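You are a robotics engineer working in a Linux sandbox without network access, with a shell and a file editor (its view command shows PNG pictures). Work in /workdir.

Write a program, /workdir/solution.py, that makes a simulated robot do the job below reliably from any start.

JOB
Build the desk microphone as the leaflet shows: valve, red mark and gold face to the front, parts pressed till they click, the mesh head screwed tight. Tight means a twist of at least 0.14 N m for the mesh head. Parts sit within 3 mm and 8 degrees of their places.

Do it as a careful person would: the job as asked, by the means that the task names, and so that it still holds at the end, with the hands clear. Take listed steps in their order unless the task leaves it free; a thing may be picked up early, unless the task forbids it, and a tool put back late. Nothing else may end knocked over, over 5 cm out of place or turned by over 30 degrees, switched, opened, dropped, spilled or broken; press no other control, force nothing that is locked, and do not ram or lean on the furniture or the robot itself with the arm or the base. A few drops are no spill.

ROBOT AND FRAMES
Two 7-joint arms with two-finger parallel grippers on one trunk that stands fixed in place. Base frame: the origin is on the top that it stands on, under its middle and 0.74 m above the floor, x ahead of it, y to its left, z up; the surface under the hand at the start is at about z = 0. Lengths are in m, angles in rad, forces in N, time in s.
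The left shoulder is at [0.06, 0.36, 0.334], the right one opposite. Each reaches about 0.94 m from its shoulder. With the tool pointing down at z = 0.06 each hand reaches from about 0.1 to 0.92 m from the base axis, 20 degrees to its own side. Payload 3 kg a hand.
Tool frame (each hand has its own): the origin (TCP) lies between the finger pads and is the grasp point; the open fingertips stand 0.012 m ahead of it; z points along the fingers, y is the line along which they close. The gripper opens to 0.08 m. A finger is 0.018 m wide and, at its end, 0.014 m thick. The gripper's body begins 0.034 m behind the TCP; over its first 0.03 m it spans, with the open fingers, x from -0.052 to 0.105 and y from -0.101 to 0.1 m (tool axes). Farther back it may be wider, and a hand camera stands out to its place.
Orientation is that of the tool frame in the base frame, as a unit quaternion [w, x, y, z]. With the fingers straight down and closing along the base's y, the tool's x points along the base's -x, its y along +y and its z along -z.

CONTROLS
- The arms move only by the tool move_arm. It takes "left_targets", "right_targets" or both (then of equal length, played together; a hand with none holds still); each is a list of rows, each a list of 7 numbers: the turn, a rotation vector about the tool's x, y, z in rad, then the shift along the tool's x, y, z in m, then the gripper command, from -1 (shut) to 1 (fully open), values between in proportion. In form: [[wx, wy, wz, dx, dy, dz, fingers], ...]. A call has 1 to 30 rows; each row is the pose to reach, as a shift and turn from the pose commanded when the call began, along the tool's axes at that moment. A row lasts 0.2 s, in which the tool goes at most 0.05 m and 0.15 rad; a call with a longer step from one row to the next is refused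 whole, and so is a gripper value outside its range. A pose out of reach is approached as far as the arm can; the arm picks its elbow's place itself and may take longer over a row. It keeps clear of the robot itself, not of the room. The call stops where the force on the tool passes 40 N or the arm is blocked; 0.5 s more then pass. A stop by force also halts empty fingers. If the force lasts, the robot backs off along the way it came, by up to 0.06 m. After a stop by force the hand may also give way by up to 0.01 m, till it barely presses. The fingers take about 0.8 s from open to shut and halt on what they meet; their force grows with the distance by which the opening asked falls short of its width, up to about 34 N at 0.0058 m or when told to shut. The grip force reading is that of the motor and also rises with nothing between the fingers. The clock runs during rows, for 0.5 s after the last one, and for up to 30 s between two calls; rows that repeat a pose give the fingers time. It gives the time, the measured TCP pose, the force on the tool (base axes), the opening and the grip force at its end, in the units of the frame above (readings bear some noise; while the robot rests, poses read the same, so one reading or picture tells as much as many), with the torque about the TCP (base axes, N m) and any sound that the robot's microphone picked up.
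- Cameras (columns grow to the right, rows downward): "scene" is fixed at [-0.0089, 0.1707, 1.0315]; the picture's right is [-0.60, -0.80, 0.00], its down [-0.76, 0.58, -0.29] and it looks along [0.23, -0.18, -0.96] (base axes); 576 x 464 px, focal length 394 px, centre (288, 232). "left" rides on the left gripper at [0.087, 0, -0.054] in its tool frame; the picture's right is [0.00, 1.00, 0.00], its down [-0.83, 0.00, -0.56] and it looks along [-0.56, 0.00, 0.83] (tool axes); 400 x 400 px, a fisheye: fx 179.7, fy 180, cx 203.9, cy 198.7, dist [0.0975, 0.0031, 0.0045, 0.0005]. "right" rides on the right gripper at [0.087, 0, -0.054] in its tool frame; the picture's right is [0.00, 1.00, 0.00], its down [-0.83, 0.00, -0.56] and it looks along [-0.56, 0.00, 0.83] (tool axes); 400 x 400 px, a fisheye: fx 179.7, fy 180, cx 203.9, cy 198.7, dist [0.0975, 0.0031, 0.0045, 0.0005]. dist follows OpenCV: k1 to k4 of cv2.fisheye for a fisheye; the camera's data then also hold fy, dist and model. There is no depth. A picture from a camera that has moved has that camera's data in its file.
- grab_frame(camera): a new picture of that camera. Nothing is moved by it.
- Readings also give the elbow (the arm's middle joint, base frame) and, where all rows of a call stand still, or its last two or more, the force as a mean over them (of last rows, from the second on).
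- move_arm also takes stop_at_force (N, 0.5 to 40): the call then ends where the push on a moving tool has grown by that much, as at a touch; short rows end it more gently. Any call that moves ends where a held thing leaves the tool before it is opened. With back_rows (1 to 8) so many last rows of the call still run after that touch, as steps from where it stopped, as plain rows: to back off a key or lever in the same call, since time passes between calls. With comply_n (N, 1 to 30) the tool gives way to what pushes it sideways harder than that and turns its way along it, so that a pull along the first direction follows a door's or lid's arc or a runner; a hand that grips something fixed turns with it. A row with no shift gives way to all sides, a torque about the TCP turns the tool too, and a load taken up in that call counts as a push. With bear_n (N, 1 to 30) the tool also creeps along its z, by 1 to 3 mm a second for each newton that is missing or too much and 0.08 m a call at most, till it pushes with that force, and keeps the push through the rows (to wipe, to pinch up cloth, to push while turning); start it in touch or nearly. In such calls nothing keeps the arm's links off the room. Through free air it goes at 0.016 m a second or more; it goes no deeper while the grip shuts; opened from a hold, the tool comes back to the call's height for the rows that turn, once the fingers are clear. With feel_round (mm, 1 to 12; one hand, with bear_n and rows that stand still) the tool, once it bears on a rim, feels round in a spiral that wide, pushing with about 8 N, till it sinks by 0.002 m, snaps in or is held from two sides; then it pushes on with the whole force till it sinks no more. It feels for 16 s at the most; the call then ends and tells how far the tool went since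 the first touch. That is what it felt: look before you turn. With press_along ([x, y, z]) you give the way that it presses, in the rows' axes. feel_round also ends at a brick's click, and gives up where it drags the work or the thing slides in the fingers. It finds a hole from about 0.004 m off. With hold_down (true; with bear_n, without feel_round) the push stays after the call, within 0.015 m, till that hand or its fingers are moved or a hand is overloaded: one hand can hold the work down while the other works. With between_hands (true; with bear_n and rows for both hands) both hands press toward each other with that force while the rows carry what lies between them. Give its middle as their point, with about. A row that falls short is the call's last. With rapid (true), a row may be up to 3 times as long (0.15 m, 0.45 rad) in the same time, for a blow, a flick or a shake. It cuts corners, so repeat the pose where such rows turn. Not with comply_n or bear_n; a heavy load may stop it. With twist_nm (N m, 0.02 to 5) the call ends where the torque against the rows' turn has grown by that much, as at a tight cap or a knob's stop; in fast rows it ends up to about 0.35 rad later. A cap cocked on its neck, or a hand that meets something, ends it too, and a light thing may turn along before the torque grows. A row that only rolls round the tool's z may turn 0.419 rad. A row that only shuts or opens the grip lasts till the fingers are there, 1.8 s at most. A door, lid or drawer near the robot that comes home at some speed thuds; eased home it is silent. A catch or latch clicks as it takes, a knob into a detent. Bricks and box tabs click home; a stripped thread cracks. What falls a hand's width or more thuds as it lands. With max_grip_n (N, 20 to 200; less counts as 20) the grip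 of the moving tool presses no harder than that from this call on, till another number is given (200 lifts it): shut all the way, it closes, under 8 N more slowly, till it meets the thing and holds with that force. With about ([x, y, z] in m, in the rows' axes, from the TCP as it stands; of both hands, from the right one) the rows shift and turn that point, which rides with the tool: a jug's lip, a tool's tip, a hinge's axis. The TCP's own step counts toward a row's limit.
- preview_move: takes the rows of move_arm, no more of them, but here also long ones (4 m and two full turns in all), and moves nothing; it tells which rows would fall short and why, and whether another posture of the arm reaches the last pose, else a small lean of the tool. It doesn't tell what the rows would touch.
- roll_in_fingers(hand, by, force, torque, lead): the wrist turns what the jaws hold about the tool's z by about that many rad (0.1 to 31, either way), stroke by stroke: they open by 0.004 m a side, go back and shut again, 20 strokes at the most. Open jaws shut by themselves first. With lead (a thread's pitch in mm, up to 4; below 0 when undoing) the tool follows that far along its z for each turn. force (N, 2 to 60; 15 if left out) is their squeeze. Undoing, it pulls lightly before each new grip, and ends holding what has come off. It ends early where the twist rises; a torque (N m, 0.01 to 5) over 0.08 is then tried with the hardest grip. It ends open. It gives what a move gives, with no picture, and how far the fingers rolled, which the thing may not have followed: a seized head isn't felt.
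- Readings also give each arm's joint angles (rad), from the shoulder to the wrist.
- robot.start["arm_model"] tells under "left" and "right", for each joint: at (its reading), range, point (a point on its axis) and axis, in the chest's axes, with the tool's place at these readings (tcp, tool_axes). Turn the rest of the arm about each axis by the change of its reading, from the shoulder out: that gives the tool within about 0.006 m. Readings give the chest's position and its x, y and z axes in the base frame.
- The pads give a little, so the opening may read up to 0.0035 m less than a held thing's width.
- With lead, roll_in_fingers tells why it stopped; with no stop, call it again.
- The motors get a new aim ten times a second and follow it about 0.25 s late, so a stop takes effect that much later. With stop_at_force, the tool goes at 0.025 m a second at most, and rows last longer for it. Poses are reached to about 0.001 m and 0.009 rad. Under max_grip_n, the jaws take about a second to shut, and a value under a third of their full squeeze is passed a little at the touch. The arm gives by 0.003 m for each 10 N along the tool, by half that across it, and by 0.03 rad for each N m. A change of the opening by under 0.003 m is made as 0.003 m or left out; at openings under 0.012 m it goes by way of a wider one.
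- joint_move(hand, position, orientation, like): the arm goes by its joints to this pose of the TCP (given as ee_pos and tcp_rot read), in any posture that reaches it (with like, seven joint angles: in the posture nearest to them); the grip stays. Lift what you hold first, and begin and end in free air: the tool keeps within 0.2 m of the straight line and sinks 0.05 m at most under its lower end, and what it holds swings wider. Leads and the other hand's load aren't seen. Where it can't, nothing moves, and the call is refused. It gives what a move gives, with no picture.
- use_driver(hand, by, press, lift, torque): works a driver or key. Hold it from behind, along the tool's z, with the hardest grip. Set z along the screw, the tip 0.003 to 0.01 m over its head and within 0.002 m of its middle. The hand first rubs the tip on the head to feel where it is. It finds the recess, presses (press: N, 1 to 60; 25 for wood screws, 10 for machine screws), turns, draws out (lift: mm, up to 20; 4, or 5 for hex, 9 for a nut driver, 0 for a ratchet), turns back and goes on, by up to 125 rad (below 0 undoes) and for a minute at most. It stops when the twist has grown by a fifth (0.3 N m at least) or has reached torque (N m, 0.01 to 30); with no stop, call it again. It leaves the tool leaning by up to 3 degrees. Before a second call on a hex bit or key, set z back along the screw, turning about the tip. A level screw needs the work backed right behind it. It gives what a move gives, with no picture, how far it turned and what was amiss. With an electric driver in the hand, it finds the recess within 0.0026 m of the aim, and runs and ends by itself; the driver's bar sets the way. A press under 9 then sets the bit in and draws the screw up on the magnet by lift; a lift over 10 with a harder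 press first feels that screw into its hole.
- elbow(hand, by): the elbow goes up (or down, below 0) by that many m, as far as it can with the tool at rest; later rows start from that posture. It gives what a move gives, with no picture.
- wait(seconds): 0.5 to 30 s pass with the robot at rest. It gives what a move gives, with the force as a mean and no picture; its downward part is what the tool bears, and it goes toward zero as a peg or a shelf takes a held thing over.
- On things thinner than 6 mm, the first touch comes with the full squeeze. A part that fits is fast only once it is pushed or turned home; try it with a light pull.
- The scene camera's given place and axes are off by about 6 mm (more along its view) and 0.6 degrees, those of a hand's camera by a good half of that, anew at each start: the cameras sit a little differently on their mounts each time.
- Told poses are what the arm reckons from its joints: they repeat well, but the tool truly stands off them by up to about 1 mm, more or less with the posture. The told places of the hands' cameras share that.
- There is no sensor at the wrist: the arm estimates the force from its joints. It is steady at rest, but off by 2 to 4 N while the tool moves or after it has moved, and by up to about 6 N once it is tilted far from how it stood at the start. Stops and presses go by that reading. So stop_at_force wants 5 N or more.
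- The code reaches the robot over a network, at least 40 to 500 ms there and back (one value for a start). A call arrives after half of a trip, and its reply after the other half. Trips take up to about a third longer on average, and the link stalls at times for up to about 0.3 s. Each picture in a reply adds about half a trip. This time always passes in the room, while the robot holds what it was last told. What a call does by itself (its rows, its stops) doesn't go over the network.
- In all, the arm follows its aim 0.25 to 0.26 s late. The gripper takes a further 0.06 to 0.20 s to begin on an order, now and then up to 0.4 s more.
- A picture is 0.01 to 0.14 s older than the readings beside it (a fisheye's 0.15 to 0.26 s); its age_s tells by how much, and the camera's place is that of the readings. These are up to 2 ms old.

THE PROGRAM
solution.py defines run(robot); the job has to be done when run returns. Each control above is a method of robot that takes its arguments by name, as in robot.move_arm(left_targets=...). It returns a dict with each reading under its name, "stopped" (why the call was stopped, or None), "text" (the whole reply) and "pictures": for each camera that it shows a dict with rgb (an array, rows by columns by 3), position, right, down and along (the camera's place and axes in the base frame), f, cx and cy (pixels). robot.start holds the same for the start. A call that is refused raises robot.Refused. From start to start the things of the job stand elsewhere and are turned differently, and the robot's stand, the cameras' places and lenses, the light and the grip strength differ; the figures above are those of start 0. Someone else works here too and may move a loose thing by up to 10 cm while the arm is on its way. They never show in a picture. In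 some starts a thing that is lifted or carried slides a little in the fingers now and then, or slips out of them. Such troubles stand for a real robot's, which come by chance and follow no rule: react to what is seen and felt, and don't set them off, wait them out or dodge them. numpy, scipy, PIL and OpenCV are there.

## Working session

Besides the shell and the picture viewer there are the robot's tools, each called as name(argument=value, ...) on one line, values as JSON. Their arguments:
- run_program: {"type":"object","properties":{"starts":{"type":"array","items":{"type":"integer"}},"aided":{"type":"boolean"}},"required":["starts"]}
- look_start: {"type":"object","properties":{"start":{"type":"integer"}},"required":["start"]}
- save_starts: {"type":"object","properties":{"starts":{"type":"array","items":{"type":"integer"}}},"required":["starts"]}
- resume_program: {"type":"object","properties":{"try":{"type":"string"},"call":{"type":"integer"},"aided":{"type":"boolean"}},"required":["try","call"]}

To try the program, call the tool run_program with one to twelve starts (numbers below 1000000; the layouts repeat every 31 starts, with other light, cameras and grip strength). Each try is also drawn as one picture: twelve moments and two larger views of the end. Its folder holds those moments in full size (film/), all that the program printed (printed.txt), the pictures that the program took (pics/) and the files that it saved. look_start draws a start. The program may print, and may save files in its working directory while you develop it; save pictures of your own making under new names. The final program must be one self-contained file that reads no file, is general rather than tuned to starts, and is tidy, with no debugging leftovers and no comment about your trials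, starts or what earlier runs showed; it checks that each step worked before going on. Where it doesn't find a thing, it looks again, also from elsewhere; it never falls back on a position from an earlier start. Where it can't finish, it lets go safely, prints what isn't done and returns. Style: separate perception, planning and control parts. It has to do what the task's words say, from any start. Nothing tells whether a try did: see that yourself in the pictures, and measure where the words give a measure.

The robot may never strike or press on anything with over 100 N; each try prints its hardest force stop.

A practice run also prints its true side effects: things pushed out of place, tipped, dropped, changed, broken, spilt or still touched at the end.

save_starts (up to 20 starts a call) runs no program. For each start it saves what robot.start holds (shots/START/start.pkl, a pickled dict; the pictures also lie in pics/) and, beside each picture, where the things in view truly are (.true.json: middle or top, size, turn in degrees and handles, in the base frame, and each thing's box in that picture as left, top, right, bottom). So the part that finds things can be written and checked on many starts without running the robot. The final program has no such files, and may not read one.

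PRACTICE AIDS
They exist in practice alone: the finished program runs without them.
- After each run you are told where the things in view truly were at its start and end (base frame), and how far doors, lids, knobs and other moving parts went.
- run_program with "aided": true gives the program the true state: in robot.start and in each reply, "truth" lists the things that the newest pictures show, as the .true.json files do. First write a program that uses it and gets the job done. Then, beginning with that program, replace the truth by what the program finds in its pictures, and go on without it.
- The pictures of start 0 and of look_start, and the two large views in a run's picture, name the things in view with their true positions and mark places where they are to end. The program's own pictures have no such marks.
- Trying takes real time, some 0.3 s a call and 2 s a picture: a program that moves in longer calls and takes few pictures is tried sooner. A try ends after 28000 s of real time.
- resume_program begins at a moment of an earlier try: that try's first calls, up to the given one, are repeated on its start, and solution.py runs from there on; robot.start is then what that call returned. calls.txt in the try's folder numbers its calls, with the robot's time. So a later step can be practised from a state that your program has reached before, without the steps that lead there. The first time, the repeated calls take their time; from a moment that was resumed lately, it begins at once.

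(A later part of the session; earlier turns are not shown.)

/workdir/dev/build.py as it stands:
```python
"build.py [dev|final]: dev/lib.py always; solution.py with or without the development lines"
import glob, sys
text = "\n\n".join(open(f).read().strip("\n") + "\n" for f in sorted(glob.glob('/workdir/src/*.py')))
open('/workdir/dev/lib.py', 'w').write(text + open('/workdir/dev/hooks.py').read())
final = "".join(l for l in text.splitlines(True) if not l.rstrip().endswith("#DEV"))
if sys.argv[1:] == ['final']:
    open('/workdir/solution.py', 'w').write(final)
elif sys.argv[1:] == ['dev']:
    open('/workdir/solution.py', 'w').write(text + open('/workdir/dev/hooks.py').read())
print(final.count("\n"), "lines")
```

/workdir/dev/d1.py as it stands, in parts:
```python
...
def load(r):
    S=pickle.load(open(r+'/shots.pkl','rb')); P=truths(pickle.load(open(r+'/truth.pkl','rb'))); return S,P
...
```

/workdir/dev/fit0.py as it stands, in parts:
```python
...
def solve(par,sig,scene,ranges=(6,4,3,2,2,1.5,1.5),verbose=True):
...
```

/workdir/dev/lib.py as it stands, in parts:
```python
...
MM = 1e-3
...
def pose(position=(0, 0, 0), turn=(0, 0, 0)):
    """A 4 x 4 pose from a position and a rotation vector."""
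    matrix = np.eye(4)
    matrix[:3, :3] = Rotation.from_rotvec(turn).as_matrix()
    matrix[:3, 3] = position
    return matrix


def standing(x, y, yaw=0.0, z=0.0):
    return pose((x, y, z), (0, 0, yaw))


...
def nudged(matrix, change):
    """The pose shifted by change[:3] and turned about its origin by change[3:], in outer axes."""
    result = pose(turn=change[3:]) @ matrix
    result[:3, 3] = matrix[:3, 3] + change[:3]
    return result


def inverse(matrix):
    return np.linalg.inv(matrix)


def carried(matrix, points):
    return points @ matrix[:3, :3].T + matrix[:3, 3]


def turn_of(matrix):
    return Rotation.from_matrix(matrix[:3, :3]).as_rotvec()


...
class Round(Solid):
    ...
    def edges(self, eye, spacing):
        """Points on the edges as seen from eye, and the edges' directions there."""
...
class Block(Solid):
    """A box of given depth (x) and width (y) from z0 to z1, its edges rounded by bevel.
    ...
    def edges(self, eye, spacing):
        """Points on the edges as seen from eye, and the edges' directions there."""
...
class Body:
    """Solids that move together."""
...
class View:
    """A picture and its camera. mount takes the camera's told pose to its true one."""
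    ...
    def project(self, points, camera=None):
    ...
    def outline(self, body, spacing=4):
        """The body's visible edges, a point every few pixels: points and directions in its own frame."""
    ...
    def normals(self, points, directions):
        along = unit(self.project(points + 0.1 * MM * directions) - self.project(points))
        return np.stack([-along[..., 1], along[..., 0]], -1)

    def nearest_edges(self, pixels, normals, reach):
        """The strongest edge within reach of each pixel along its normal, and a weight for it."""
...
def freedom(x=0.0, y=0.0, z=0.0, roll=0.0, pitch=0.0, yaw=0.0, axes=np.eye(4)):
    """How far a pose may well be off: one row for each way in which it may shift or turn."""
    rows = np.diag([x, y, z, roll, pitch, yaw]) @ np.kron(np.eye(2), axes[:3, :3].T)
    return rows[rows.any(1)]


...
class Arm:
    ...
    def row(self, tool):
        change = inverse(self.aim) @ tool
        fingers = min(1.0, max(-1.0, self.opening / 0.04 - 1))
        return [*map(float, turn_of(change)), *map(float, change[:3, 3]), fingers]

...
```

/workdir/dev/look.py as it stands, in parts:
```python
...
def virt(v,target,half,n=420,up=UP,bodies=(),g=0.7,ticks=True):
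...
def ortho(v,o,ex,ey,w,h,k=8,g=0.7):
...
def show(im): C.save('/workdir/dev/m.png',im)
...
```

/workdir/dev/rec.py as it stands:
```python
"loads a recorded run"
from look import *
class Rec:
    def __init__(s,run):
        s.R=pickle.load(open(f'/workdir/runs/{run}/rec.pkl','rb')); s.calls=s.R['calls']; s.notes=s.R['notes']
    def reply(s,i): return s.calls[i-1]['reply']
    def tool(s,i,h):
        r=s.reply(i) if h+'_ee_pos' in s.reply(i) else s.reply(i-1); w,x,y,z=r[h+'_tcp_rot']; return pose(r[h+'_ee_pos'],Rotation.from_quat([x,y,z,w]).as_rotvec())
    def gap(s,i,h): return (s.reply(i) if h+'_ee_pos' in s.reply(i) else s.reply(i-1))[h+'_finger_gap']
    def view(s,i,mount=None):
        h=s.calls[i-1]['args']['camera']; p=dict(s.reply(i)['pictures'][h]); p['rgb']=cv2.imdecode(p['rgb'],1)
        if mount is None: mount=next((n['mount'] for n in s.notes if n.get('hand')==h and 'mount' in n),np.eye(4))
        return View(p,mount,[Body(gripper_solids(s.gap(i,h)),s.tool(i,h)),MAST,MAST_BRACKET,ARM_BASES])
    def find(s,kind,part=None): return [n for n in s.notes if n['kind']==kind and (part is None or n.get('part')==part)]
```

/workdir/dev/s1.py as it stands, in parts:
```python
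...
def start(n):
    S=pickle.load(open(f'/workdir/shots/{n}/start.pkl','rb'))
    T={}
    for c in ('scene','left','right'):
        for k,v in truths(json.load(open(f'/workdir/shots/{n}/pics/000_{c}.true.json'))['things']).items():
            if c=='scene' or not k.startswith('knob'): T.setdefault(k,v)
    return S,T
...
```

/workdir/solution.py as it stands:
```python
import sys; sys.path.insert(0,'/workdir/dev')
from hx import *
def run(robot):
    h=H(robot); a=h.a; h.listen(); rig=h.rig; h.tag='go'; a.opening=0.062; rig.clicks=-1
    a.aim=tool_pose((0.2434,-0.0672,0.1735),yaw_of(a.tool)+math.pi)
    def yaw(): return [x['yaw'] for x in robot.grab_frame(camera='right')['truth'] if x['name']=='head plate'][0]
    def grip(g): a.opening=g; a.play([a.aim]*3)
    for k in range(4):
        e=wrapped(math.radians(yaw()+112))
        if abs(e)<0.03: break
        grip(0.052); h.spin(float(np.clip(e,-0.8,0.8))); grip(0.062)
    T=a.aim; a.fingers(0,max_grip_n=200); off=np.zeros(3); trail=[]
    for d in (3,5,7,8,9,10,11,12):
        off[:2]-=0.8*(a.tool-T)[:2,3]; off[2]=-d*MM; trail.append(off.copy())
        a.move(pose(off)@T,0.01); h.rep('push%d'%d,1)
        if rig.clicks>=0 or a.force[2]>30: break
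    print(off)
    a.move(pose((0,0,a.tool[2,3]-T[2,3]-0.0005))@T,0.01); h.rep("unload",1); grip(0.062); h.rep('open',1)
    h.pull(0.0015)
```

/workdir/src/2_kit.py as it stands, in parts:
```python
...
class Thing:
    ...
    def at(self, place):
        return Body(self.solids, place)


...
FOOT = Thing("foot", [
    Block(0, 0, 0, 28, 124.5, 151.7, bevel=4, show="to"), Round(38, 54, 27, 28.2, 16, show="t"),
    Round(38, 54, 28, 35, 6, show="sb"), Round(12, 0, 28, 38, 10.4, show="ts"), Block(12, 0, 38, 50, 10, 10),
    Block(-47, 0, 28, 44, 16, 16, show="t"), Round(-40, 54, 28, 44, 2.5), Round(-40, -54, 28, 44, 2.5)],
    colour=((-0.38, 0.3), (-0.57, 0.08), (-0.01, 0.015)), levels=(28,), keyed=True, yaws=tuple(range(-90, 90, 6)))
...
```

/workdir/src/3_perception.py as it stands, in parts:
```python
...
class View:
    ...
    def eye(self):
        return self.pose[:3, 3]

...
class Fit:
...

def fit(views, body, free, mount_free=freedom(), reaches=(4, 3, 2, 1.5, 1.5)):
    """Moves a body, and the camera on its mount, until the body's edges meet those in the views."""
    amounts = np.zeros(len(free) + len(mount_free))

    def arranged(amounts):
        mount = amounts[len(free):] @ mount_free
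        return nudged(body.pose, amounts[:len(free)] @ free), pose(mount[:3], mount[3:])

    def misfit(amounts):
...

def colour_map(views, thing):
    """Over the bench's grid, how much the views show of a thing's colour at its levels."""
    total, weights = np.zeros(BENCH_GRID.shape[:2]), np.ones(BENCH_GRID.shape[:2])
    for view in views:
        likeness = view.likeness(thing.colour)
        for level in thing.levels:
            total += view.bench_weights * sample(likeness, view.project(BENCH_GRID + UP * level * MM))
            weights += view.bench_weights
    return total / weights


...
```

resume_program(try="038_start33", call=392, aided=true)

```text
start 33: the program ran to its end; ended at 639 s after 35 calls; force stops 0; side effects: none; picture: runs/043_start33/film.png
truly, at the start (base frame, m): microphone foot middle [0.232, -0.063, 0.025], turned -112.0 degrees; damper ring middle [0.224, 0.118, 0.005], turned -101.0 degrees; green amplifier board middle [0.32, -0.21, 0.036], turned -90.0 degrees; body sleeve middle [0.341, 0.292, 0.035], turned -88.0 degrees; transformer can middle [0.291, 0.108, 0.016], turned -114.0 degrees; microphone frame middle [0.178, -0.22, 0.041], turned -95.0 degrees; glass valve middle [0.315, -0.275, 0.038], turned -90.0 degrees; head plate middle [0.253, -0.341, 0.011], turned -113.0 degrees; gold capsule middle [0.315, -0.33, 0.037], turned -90.0 degrees; mesh head middle [0.143, 0.101, 0.032], turned -73.0 degrees; cream knob middle [0.338, 0.09, 0.009], turned -83.0 degrees; cream knob middle [0.176, 0.263, 0.009], turned -79.0 degrees; pop screen middle [0.315, -0.405, 0.091], turned -90.0 degrees; microphone leaflet middle [0.5, -0.018, 0.133], turned -100.0 degrees
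truly, at the end (base frame, m): microphone foot middle [0.232, -0.063, 0.025], turned -112.0 degrees; damper ring middle [0.243, -0.068, 0.033], turned -108.0 degrees; body sleeve middle [0.243, -0.067, 0.091], turned -95.0 degrees; transformer can middle [0.287, -0.027, 0.045], turned -107.0 degrees; microphone frame middle [0.243, -0.067, 0.079], turned -112.0 degrees; head plate middle [0.243, -0.067, 0.132], turned -112.0 degrees; mesh head middle [0.243, -0.067, 0.17], turned 93.0 degrees; cream knob middle [0.338, 0.09, 0.009], turned -83.0 degrees; cream knob middle [0.176, 0.263, 0.009], turned -79.0 degrees; pop screen middle [0.315, -0.405, 0.091], turned -90.0 degrees; microphone leaflet middle [0.5, -0.018, 0.133], turned -100.0 degrees
push3    [243.9 -66.9 173.5] [-1.8 -2.   9.7] [-0.21, 0.04, -0.12] 53.1    plate -112/121/0  head 93/139/0
push5    [243.5 -66.8 173.3] [-0.3 -1.9 14.4] [-0.24, -0.01, -0.15] 53.1    plate -112/121/0  head 93/139/0
push7    [243.4 -66.3 173.1] [-0.9 -3.4 20.4] [-0.31, 0.03, -0.16] 53.1    plate -112/121/0  head 93/138/0
push8    [243.3 -66.6 172. ] [-1.1 -1.9 20.3] [-0.15, 0.01, -0.12] 53.1    plate -112/120/0  head 93/137/0
push9    [243.6 -66.7 172. ] [-4.5 -0.1 24. ] [-0.25, 0.12, -0.11] 53.1    plate -112/120/0  head 93/137/0
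push10   [243.6 -66.8 172. ] [-4.4  1.8 25.8] [-0.24, 0.13, -0.12] 53.1    plate -112/120/0  head 93/137/0
push11   [243.6 -66.8 171.9] [-4.4  1.8 25.6] [-0.23, 0.11, -0.11] 53.1    plate -112/120/0  head 93/137/0
push12   [243.4 -66.8 171.9] [-2.3  3.2 29.9] [-0.3, 0.11, -0.08] 53.1    plate -112/120/0  head 93/137/0
[-0.001  -0.0027 -0.012 ]
unload   [243.5 -66.9 171.9] [-0.1  2.5  4.3] [-0.13, 0.01, -0.07] 53.1    plate -112/120/0  head 93/137/0
open     [243.2 -66.8 170.9] [0.4 1.7 0.8] [-0.3, 0.17, -0.12] 62.0    plate -112/120/1  head 93/137/1
pull 1.2 [243.3 -66.9 172.1] [0.7 2.1 1.2] [-0.1, 0.04, -0.09] 53.1    plate -112/121/0  head 93/139/0
```

```bash
cd /workdir && python dev/build.py final >/dev/null; cd dev && cat > f1.py <<'EOF'
from rec import *
R=Rec('016_start33')
idx=[i+1 for i,c in enumerate(R.calls) if c['name']=='grab_frame']
print([(i,R.calls[i-1]['args']['camera'][0],round(R.gap(i,R.calls[i-1]['args']['camera'])*1000)) for i in idx][:30])
ims=[]
for i in (idx[3],idx[9]):
    h=R.calls[i-1]['args']['camera']; v=R.view(i); T=R.tool(i,h); g=R.gap(i,h)/2
    for s in (-1,1):
        tgt=carried(T,np.array([0,s*(g+0.007),0.0])); v.blockers=[]
        pts=carried(T,np.array([[x,s*(g+y),z] for x in(-.009,.009) for y in (0,.014) for z in (.012,-.008)]))
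        ims.append(virt(v,tgt,0.022,330,up=T[:3,2],bodies=[pts],g=0.5))
show(row(ims))
EOF
python f1.py
```

```text
[(3, 'r', 80), (6, 'l', 80), (11, 'l', 80), (14, 'l', 80), (17, 'l', 80), (20, 'l', 80), (23, 'l', 80), (29, 'r', 80), (32, 'r', 80), (35, 'r', 80), (38, 'r', 80), (41, 'r', 80), (45, 'r', 66), (49, 'r', 66), (55, 'r', 47), (58, 'r', 47), (67, 'r', 60), (71, 'r', 46), (75, 'r', 46), (81, 'r', 29), (84, 'r', 29), (93, 'r', 40), (100, 'l', 61), (104, 'l', 61), (112, 'l', 60), (116, 'l', 60), (122, 'l', 45), (125, 'l', 45), (135, 'l', 55), (139, 'l', 18)]
```

View /workdir/dev/m.png

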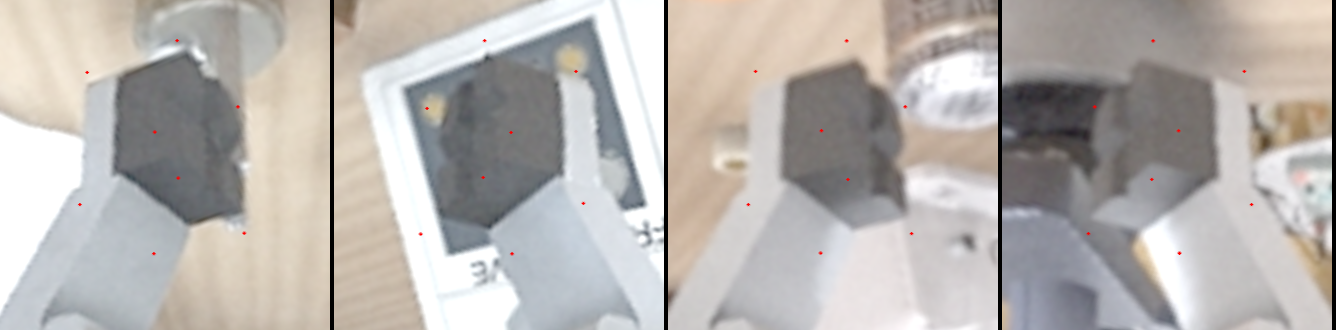

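```bash
cd /workdir/dev && ls ../shots | wc -l && cat > f2.py <<'EOF'
from rec import *
import glob
V=[]
for f in sorted(glob.glob('../shots/*/start.pkl')):
    S=pickle.load(open(f,'rb'))
    for h in HANDS:
        w,x,y,z=S[h+'_tcp_rot']; T=pose(S[h+'_ee_pos'],Rotation.from_quat([x,y,z,w]).as_rotvec())
        V.append((View(S['pictures'][h]),T,S[h+'_finger_gap']))
if __name__=='__main__':
    print(len(V),set(v[2] for v in V))
    ims=[]
    for v,T,g in (V[0],V[7]):
        for s in (1,-1):
            ims.append(ortho(v,carried(T,np.array([0.009,s*0.04,0])),s*T[:3,1],T[:3,2],(-10,20),(-20,18),10,0.5))
    show(row(ims))
EOF
python f2.py
```

```text
31
62 {0.0799, 0.08, 0.0801}
```

View /workdir/dev/m.png

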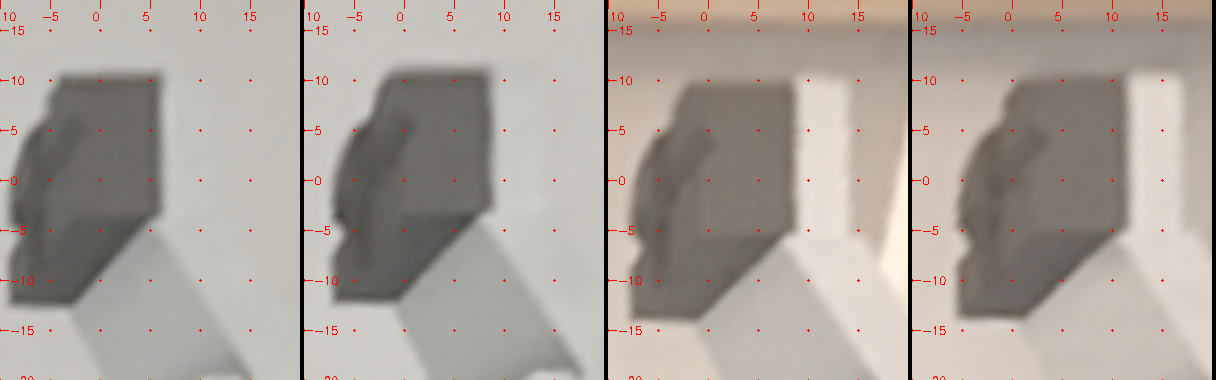

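```bash
cd /workdir/dev && cat > f3.py <<'EOF'
from f2 import *
from scipy.optimize import minimize
def pads(p,g,T):
    yi,yo,z0,z1,d=p; s=g/2/MM
    return Body([Block(0,k*(s+(yi+yo)/2),z0,z1,d,yo-yi,show='tbso') for k in (1,-1)],T)
loose=freedom(3*MM,3*MM,3*MM,0.005,0.005,0.005)
p=np.array([0,8.7,-4.6,10.3,18.])
for it in range(5):
    res=[];M=[];sup=[]
    for v,T,g in V:
        b=pads(p,g,T); f=fit([v],b,freedom(),loose,(8,6,4,3,2,1.5)); w=View(v.picture,f.mount); sup.append(f.support)
        M.append(np.r_[f.mount[:3,3]*1000,np.degrees(turn_of(f.mount))])
        P,D=w.outline(b,1.5); O=carried(T,P); N=w.normals(O,D@T[:3,:3].T); px=w.project(O); F,W=w.nearest_edges(px,N,2)
        # slopes wrt parameters
        s=g/2; ay=np.abs(P[:,1])-s; sg=np.sign(P[:,1]); J=np.zeros((len(P),5,3))
        J[:,0,1]=sg*(np.abs(ay-p[0]*MM)<1e-5); J[:,1,1]=sg*(np.abs(ay-p[1]*MM)<1e-5); J[:,2,2]=np.abs(P[:,2]-p[2]*MM)<1e-5; J[:,3,2]=np.abs(P[:,2]-p[3]*MM)<1e-5; J[:,4,0]=0.5*np.sign(P[:,0])*(np.abs(np.abs(P[:,0])-p[4]/2*MM)<1e-5)
        A=np.stack([((w.project(carried(T,P+J[:,k]*MM*0.1))-px)*N).sum(1)*10 for k in range(5)],1); e=((F-px)*N).sum(1)
        W=W/(1+(e/0.5)**2); res.append((A*W[:,None]**.5,e*W**.5))
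        # mean shift of the pads as seen
        M[-1]=np.r_[M[-1],(inverse(T)@v.pose@inverse(w.pose)@T)[:3,3]*1000]
    A=np.vstack([r[0] for r in res]); e=np.concatenate([r[1] for r in res]); d=np.linalg.solve(A.T@A+np.eye(5)*20,A.T@e); M=np.array(M)
    print(p.round(2),'d',d.round(2),'sup %.2f %.2f'%(np.mean(sup),np.min(sup)),'mean',M.mean(0).round(2),'sd',M.std(0).round(2)); p+=d*1.5
v,T,g=V[7]; f=fit([v],pads(p,g,T),freedom(),loose,(8,6,4,3,2,1.5)); w=View(v.picture,f.mount)
show(row([virt(w,carried(T,np.array([0,s*0.044,0.002])),0.02,330,up=T[:3,2],bodies=[pads(p,g,T)],g=0.5) for s in (1,-1)]))
EOF
python f3.py
```

```text
[ 0.   8.7 -4.6 10.3 18. ] d [ 0.    0.01 -0.03  0.09 -0.11] sup 0.67 0.30 mean [-0.1   0.81  0.17 -0.   -0.01 -0.01  0.77  0.1   0.32] sd [2.07 2.38 3.65 0.04 0.05 0.08 2.59 2.14 3.56]
[ 0.    8.71 -4.64 10.43 17.84] d [ 0.   -0.   -0.04  0.12 -0.03] sup 0.68 0.26 mean [-0.12  0.89  0.13 -0.   -0.01 -0.02  0.81  0.12  0.4 ] sd [2.11 2.29 3.69 0.05 0.05 0.07 2.53 2.18 3.6 ]
[ 0.01  8.71 -4.7  10.61 17.79] d [ 0.03 -0.03 -0.07  0.17  0.06] sup 0.70 0.33 mean [-0.12  0.92  0.05 -0.   -0.01 -0.02  0.79  0.12  0.48] sd [2.11 2.4  3.7  0.05 0.05 0.07 2.64 2.18 3.6 ]
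[ 0.05  8.66 -4.81 10.88 17.88] d [ 0.1  -0.08 -0.11  0.34  0.27] sup 0.74 0.29 mean [-0.12  1.02  0.03 -0.   -0.01 -0.02  0.87  0.12  0.56] sd [2.1  2.37 3.69 0.05 0.05 0.08 2.62 2.18 3.58]
[ 0.2   8.54 -4.97 11.39 18.29] d [ 0.07 -0.05 -0.05  0.23  0.18] sup 0.78 0.31 mean [-0.12  1.05  0.   -0.01 -0.   -0.01  0.88  0.12  0.6 ] sd [2.11 2.38 3.69 0.05 0.06 0.1  2.65 2.18 3.57]
```

View /workdir/dev/m.png

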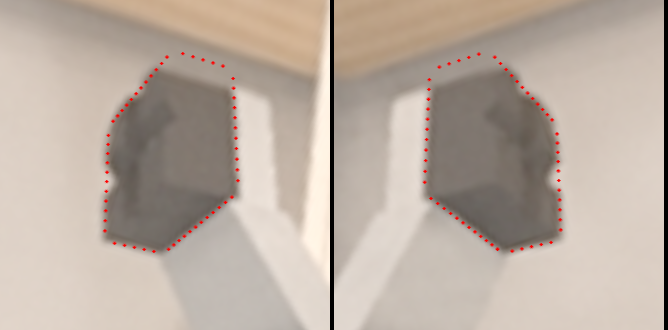

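```bash
cd /workdir/dev && sed -i "s|return Body(\[Block(0,k\*(s+(yi+yo)/2),z0,z1,d,yo-yi,show='tbso') for k in (1,-1)\],T)|return Body([Block(0,k*(s+(yi+yo)/2),z0,z1,d,yo-yi,show='tbso') for k in (1,-1)]+[Block(0,k*s,-7,13,22,1) for k in (1,-1)],T)|" f3.py && python f3.py
```

```text
[ 0.   8.7 -4.6 10.3 18. ] d [ 0.   -0.04  0.06 -0.72  0.49] sup 0.76 0.30 mean [-0.23  0.66  0.1  -0.01 -0.    0.    0.62  0.24  0.3 ] sd [2.01 2.45 3.44 0.04 0.05 0.07 2.63 2.08 3.37]
[ 0.    8.64 -4.51  9.21 18.73] d [ 0.   -0.01 -0.01 -0.02  0.02] sup 0.85 0.47 mean [-0.25  0.57  0.12 -0.01 -0.01 -0.01  0.55  0.26  0.24] sd [2.04 2.51 3.48 0.05 0.06 0.11 2.74 2.12 3.38]
[ 0.    8.62 -4.52  9.19 18.77] d [ 0.   -0.   -0.01 -0.01 -0.  ] sup 0.85 0.47 mean [-0.25  0.58  0.12 -0.01 -0.01 -0.01  0.56  0.26  0.24] sd [2.04 2.51 3.48 0.05 0.06 0.11 2.74 2.12 3.38]
[ 0.    8.62 -4.53  9.18 18.76] d [ 0. -0. -0. -0. -0.] sup 0.85 0.47 mean [-0.25  0.59  0.12 -0.01 -0.01 -0.01  0.57  0.26  0.25] sd [2.04 2.51 3.48 0.05 0.06 0.11 2.74 2.12 3.38]
[ 0.    8.62 -4.54  9.17 18.76] d [ 0.   -0.   -0.01 -0.01  0.  ] sup 0.85 0.47 mean [-0.25  0.6   0.12 -0.01 -0.01 -0.01  0.58  0.26  0.25] sd [2.04 2.51 3.48 0.05 0.06 0.11 2.74 2.12 3.38]
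```

View /workdir/dev/m.png

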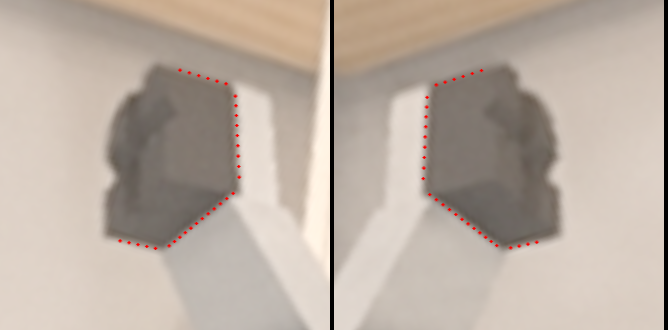

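```bash
cd /workdir && python - <<'EOF'
import re
p='src/3_perception.py'; s=open(p).read()
old=s[s.index('def fit(views, body'):s.index('def colour_map')]
new='''def fit(views, body, free, mount_free=freedom(), reaches=(4, 3, 2, 1.5, 1.5), marks=()):
    """Moves a body, and the camera on its mount, until the body's edges meet those in the views.

    marks are further pairs of a view and a body in it whose place is known.
    """
    amounts = np.zeros(len(free) + len(mount_free))

    def arranged(amounts):
        mount = amounts[len(free):] @ mount_free
        return nudged(body.pose, amounts[:len(free)] @ free), pose(mount[:3], mount[3:])

    def misfit(amounts):
        place, mount = arranged(amounts)
        return np.concatenate([
            ((view.project(carried(place if shape is body else shape.pose, points), view.pose @ mount) - found)
             * normals).sum(1) for view, shape, points, found, normals, _ in matches])

    for reach in reaches:
        (place, mount), matches = arranged(amounts), []
        for view, shape in [(view, body) for view in views] + list(marks):
            seen_as = view.pose @ inverse(view.pose @ mount) @ (place if shape is body else shape.pose)
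            points, directions = view.outline(Body(shape.solids, seen_as))
            if len(points):
                outer = carried(seen_as, points)
                normals = view.normals(outer, directions @ seen_as[:3, :3].T)
                found, weights = view.nearest_edges(view.project(outer), normals, reach)
                matches.append((view, shape, points, found, normals, weights))
        if not matches:
            return Fit(body.pose, np.eye(4), 0.0, 0)
        errors, weights = misfit(amounts), np.concatenate([match[-1] for match in matches])
        slopes = np.column_stack([(misfit(amounts + step) - errors) / 0.01 for step in 0.01 * np.eye(len(amounts))])
        change = np.zeros_like(amounts)
        for _ in range(8):
            trust = weights / (1 + ((errors + slopes @ change) / (0.3 * reach)) ** 2)
            change = -np.linalg.solve(slopes.T @ (slopes * trust[:, None]) + np.eye(len(amounts)),
                                      slopes.T @ (trust * errors) + amounts)
        amounts = amounts + change
    borne_out = (np.abs(misfit(amounts)) < 0.9) * np.minimum(2 * weights, 1)
    return Fit(*arranged(amounts), float(borne_out.sum() / (len(weights) + 5)), len(weights))


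'''
s=s.replace(old,new); open(p,'w').write(s)
p='src/2_kit.py'; s=open(p).read()
s+='''

def finger_pads(gap):
    """The dark pads as the hand's camera shows them; their rounded inner faces give no edges."""
    side = gap / 2 / MM
    return [solid for sign in (1, -1) for solid in (
        Block(0, sign * (side + 4.31), -4.53, 9.18, 18.8, 8.62, show="tbso"), Block(0, sign * side, -7, 13, 22, 1))]
'''
open(p,'w').write(s)
EOF
python dev/build.py; cd dev; cat > f4.py <<'EOF'
from rec import *
import glob,os
out=[]
for run in sorted(os.path.basename(os.path.dirname(f)) for f in glob.glob('../runs/01[46]*/rec.pkl')):
    R=Rec(run); idx=[i+1 for i,c in enumerate(R.calls) if c['name']=='grab_frame']
    cal=[l for l in R.R['log'] if 'calibrated' in l]
    for l in cal:
        h=l.split()[3]; n=int(l.split()[0]); k=int(l.split()[-1]); I=[i for i in idx if i<=n][-k:]
        nums=[float(x) for x in re.findall(r'-?\d+\.\d*',l)] if (re:=__import__('re')) else 0
        mount=pose(np.array(nums[:3])*MM,np.radians(nums[3:6])); foot=standing(nums[6]*MM,nums[7]*MM,math.radians(nums[11]))
        V=[R.view(i,mount) for i in I]; marks=[(View(v.picture,mount),Body(finger_pads(R.gap(i,h)),R.tool(i,h))) for v,i in zip(V,I)]
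        loose=freedom(4*MM,4*MM,4*MM,0.007,0.007,0.007)
        f=fit(V,FOOT.at(foot),freedom(4*MM,4*MM,yaw=0.03),loose,(4,3,2,1.5,1.5),marks); T=R.tool(I[0],h)
        d=(inverse(T)@V[0].pose@f.mount@inverse(V[0].pose)@T)[:3,3]*1000; m=mount@f.mount
        out.append(np.r_[f.mount[:3,3]*1000,np.degrees(turn_of(f.mount)),d,m[:3,3]*1000,np.degrees(turn_of(m)),f.support,nums[12]])
out=np.array(out); np.set_printoptions(precision=2); print(len(out)); print(out.mean(0)); print(out.std(0)); print(out.min(0)); print(out.max(0))
EOF
python f4.py
```

```text
1488 lines
4
[-0.01 -0.03  0.54  0.04  0.02 -0.03 -0.24  0.05  0.53 -0.18  1.47  1.34 -0.21  0.07 -0.06  0.88  0.97]
[0.74 0.24 0.25 0.05 0.19 0.12 0.11 0.51 0.27 0.48 0.85 2.03 0.15 0.48 0.04 0.01 0.01]
[-0.55 -0.36  0.15 -0.04 -0.3  -0.23 -0.36 -0.32  0.08 -0.94  0.47 -1.93 -0.42 -0.5  -0.13  0.87  0.95]
[ 1.27  0.31  0.82  0.09  0.16  0.07 -0.06  0.93  0.81  0.37  2.81  3.55 -0.04  0.66 -0.03  0.9   0.98]
```

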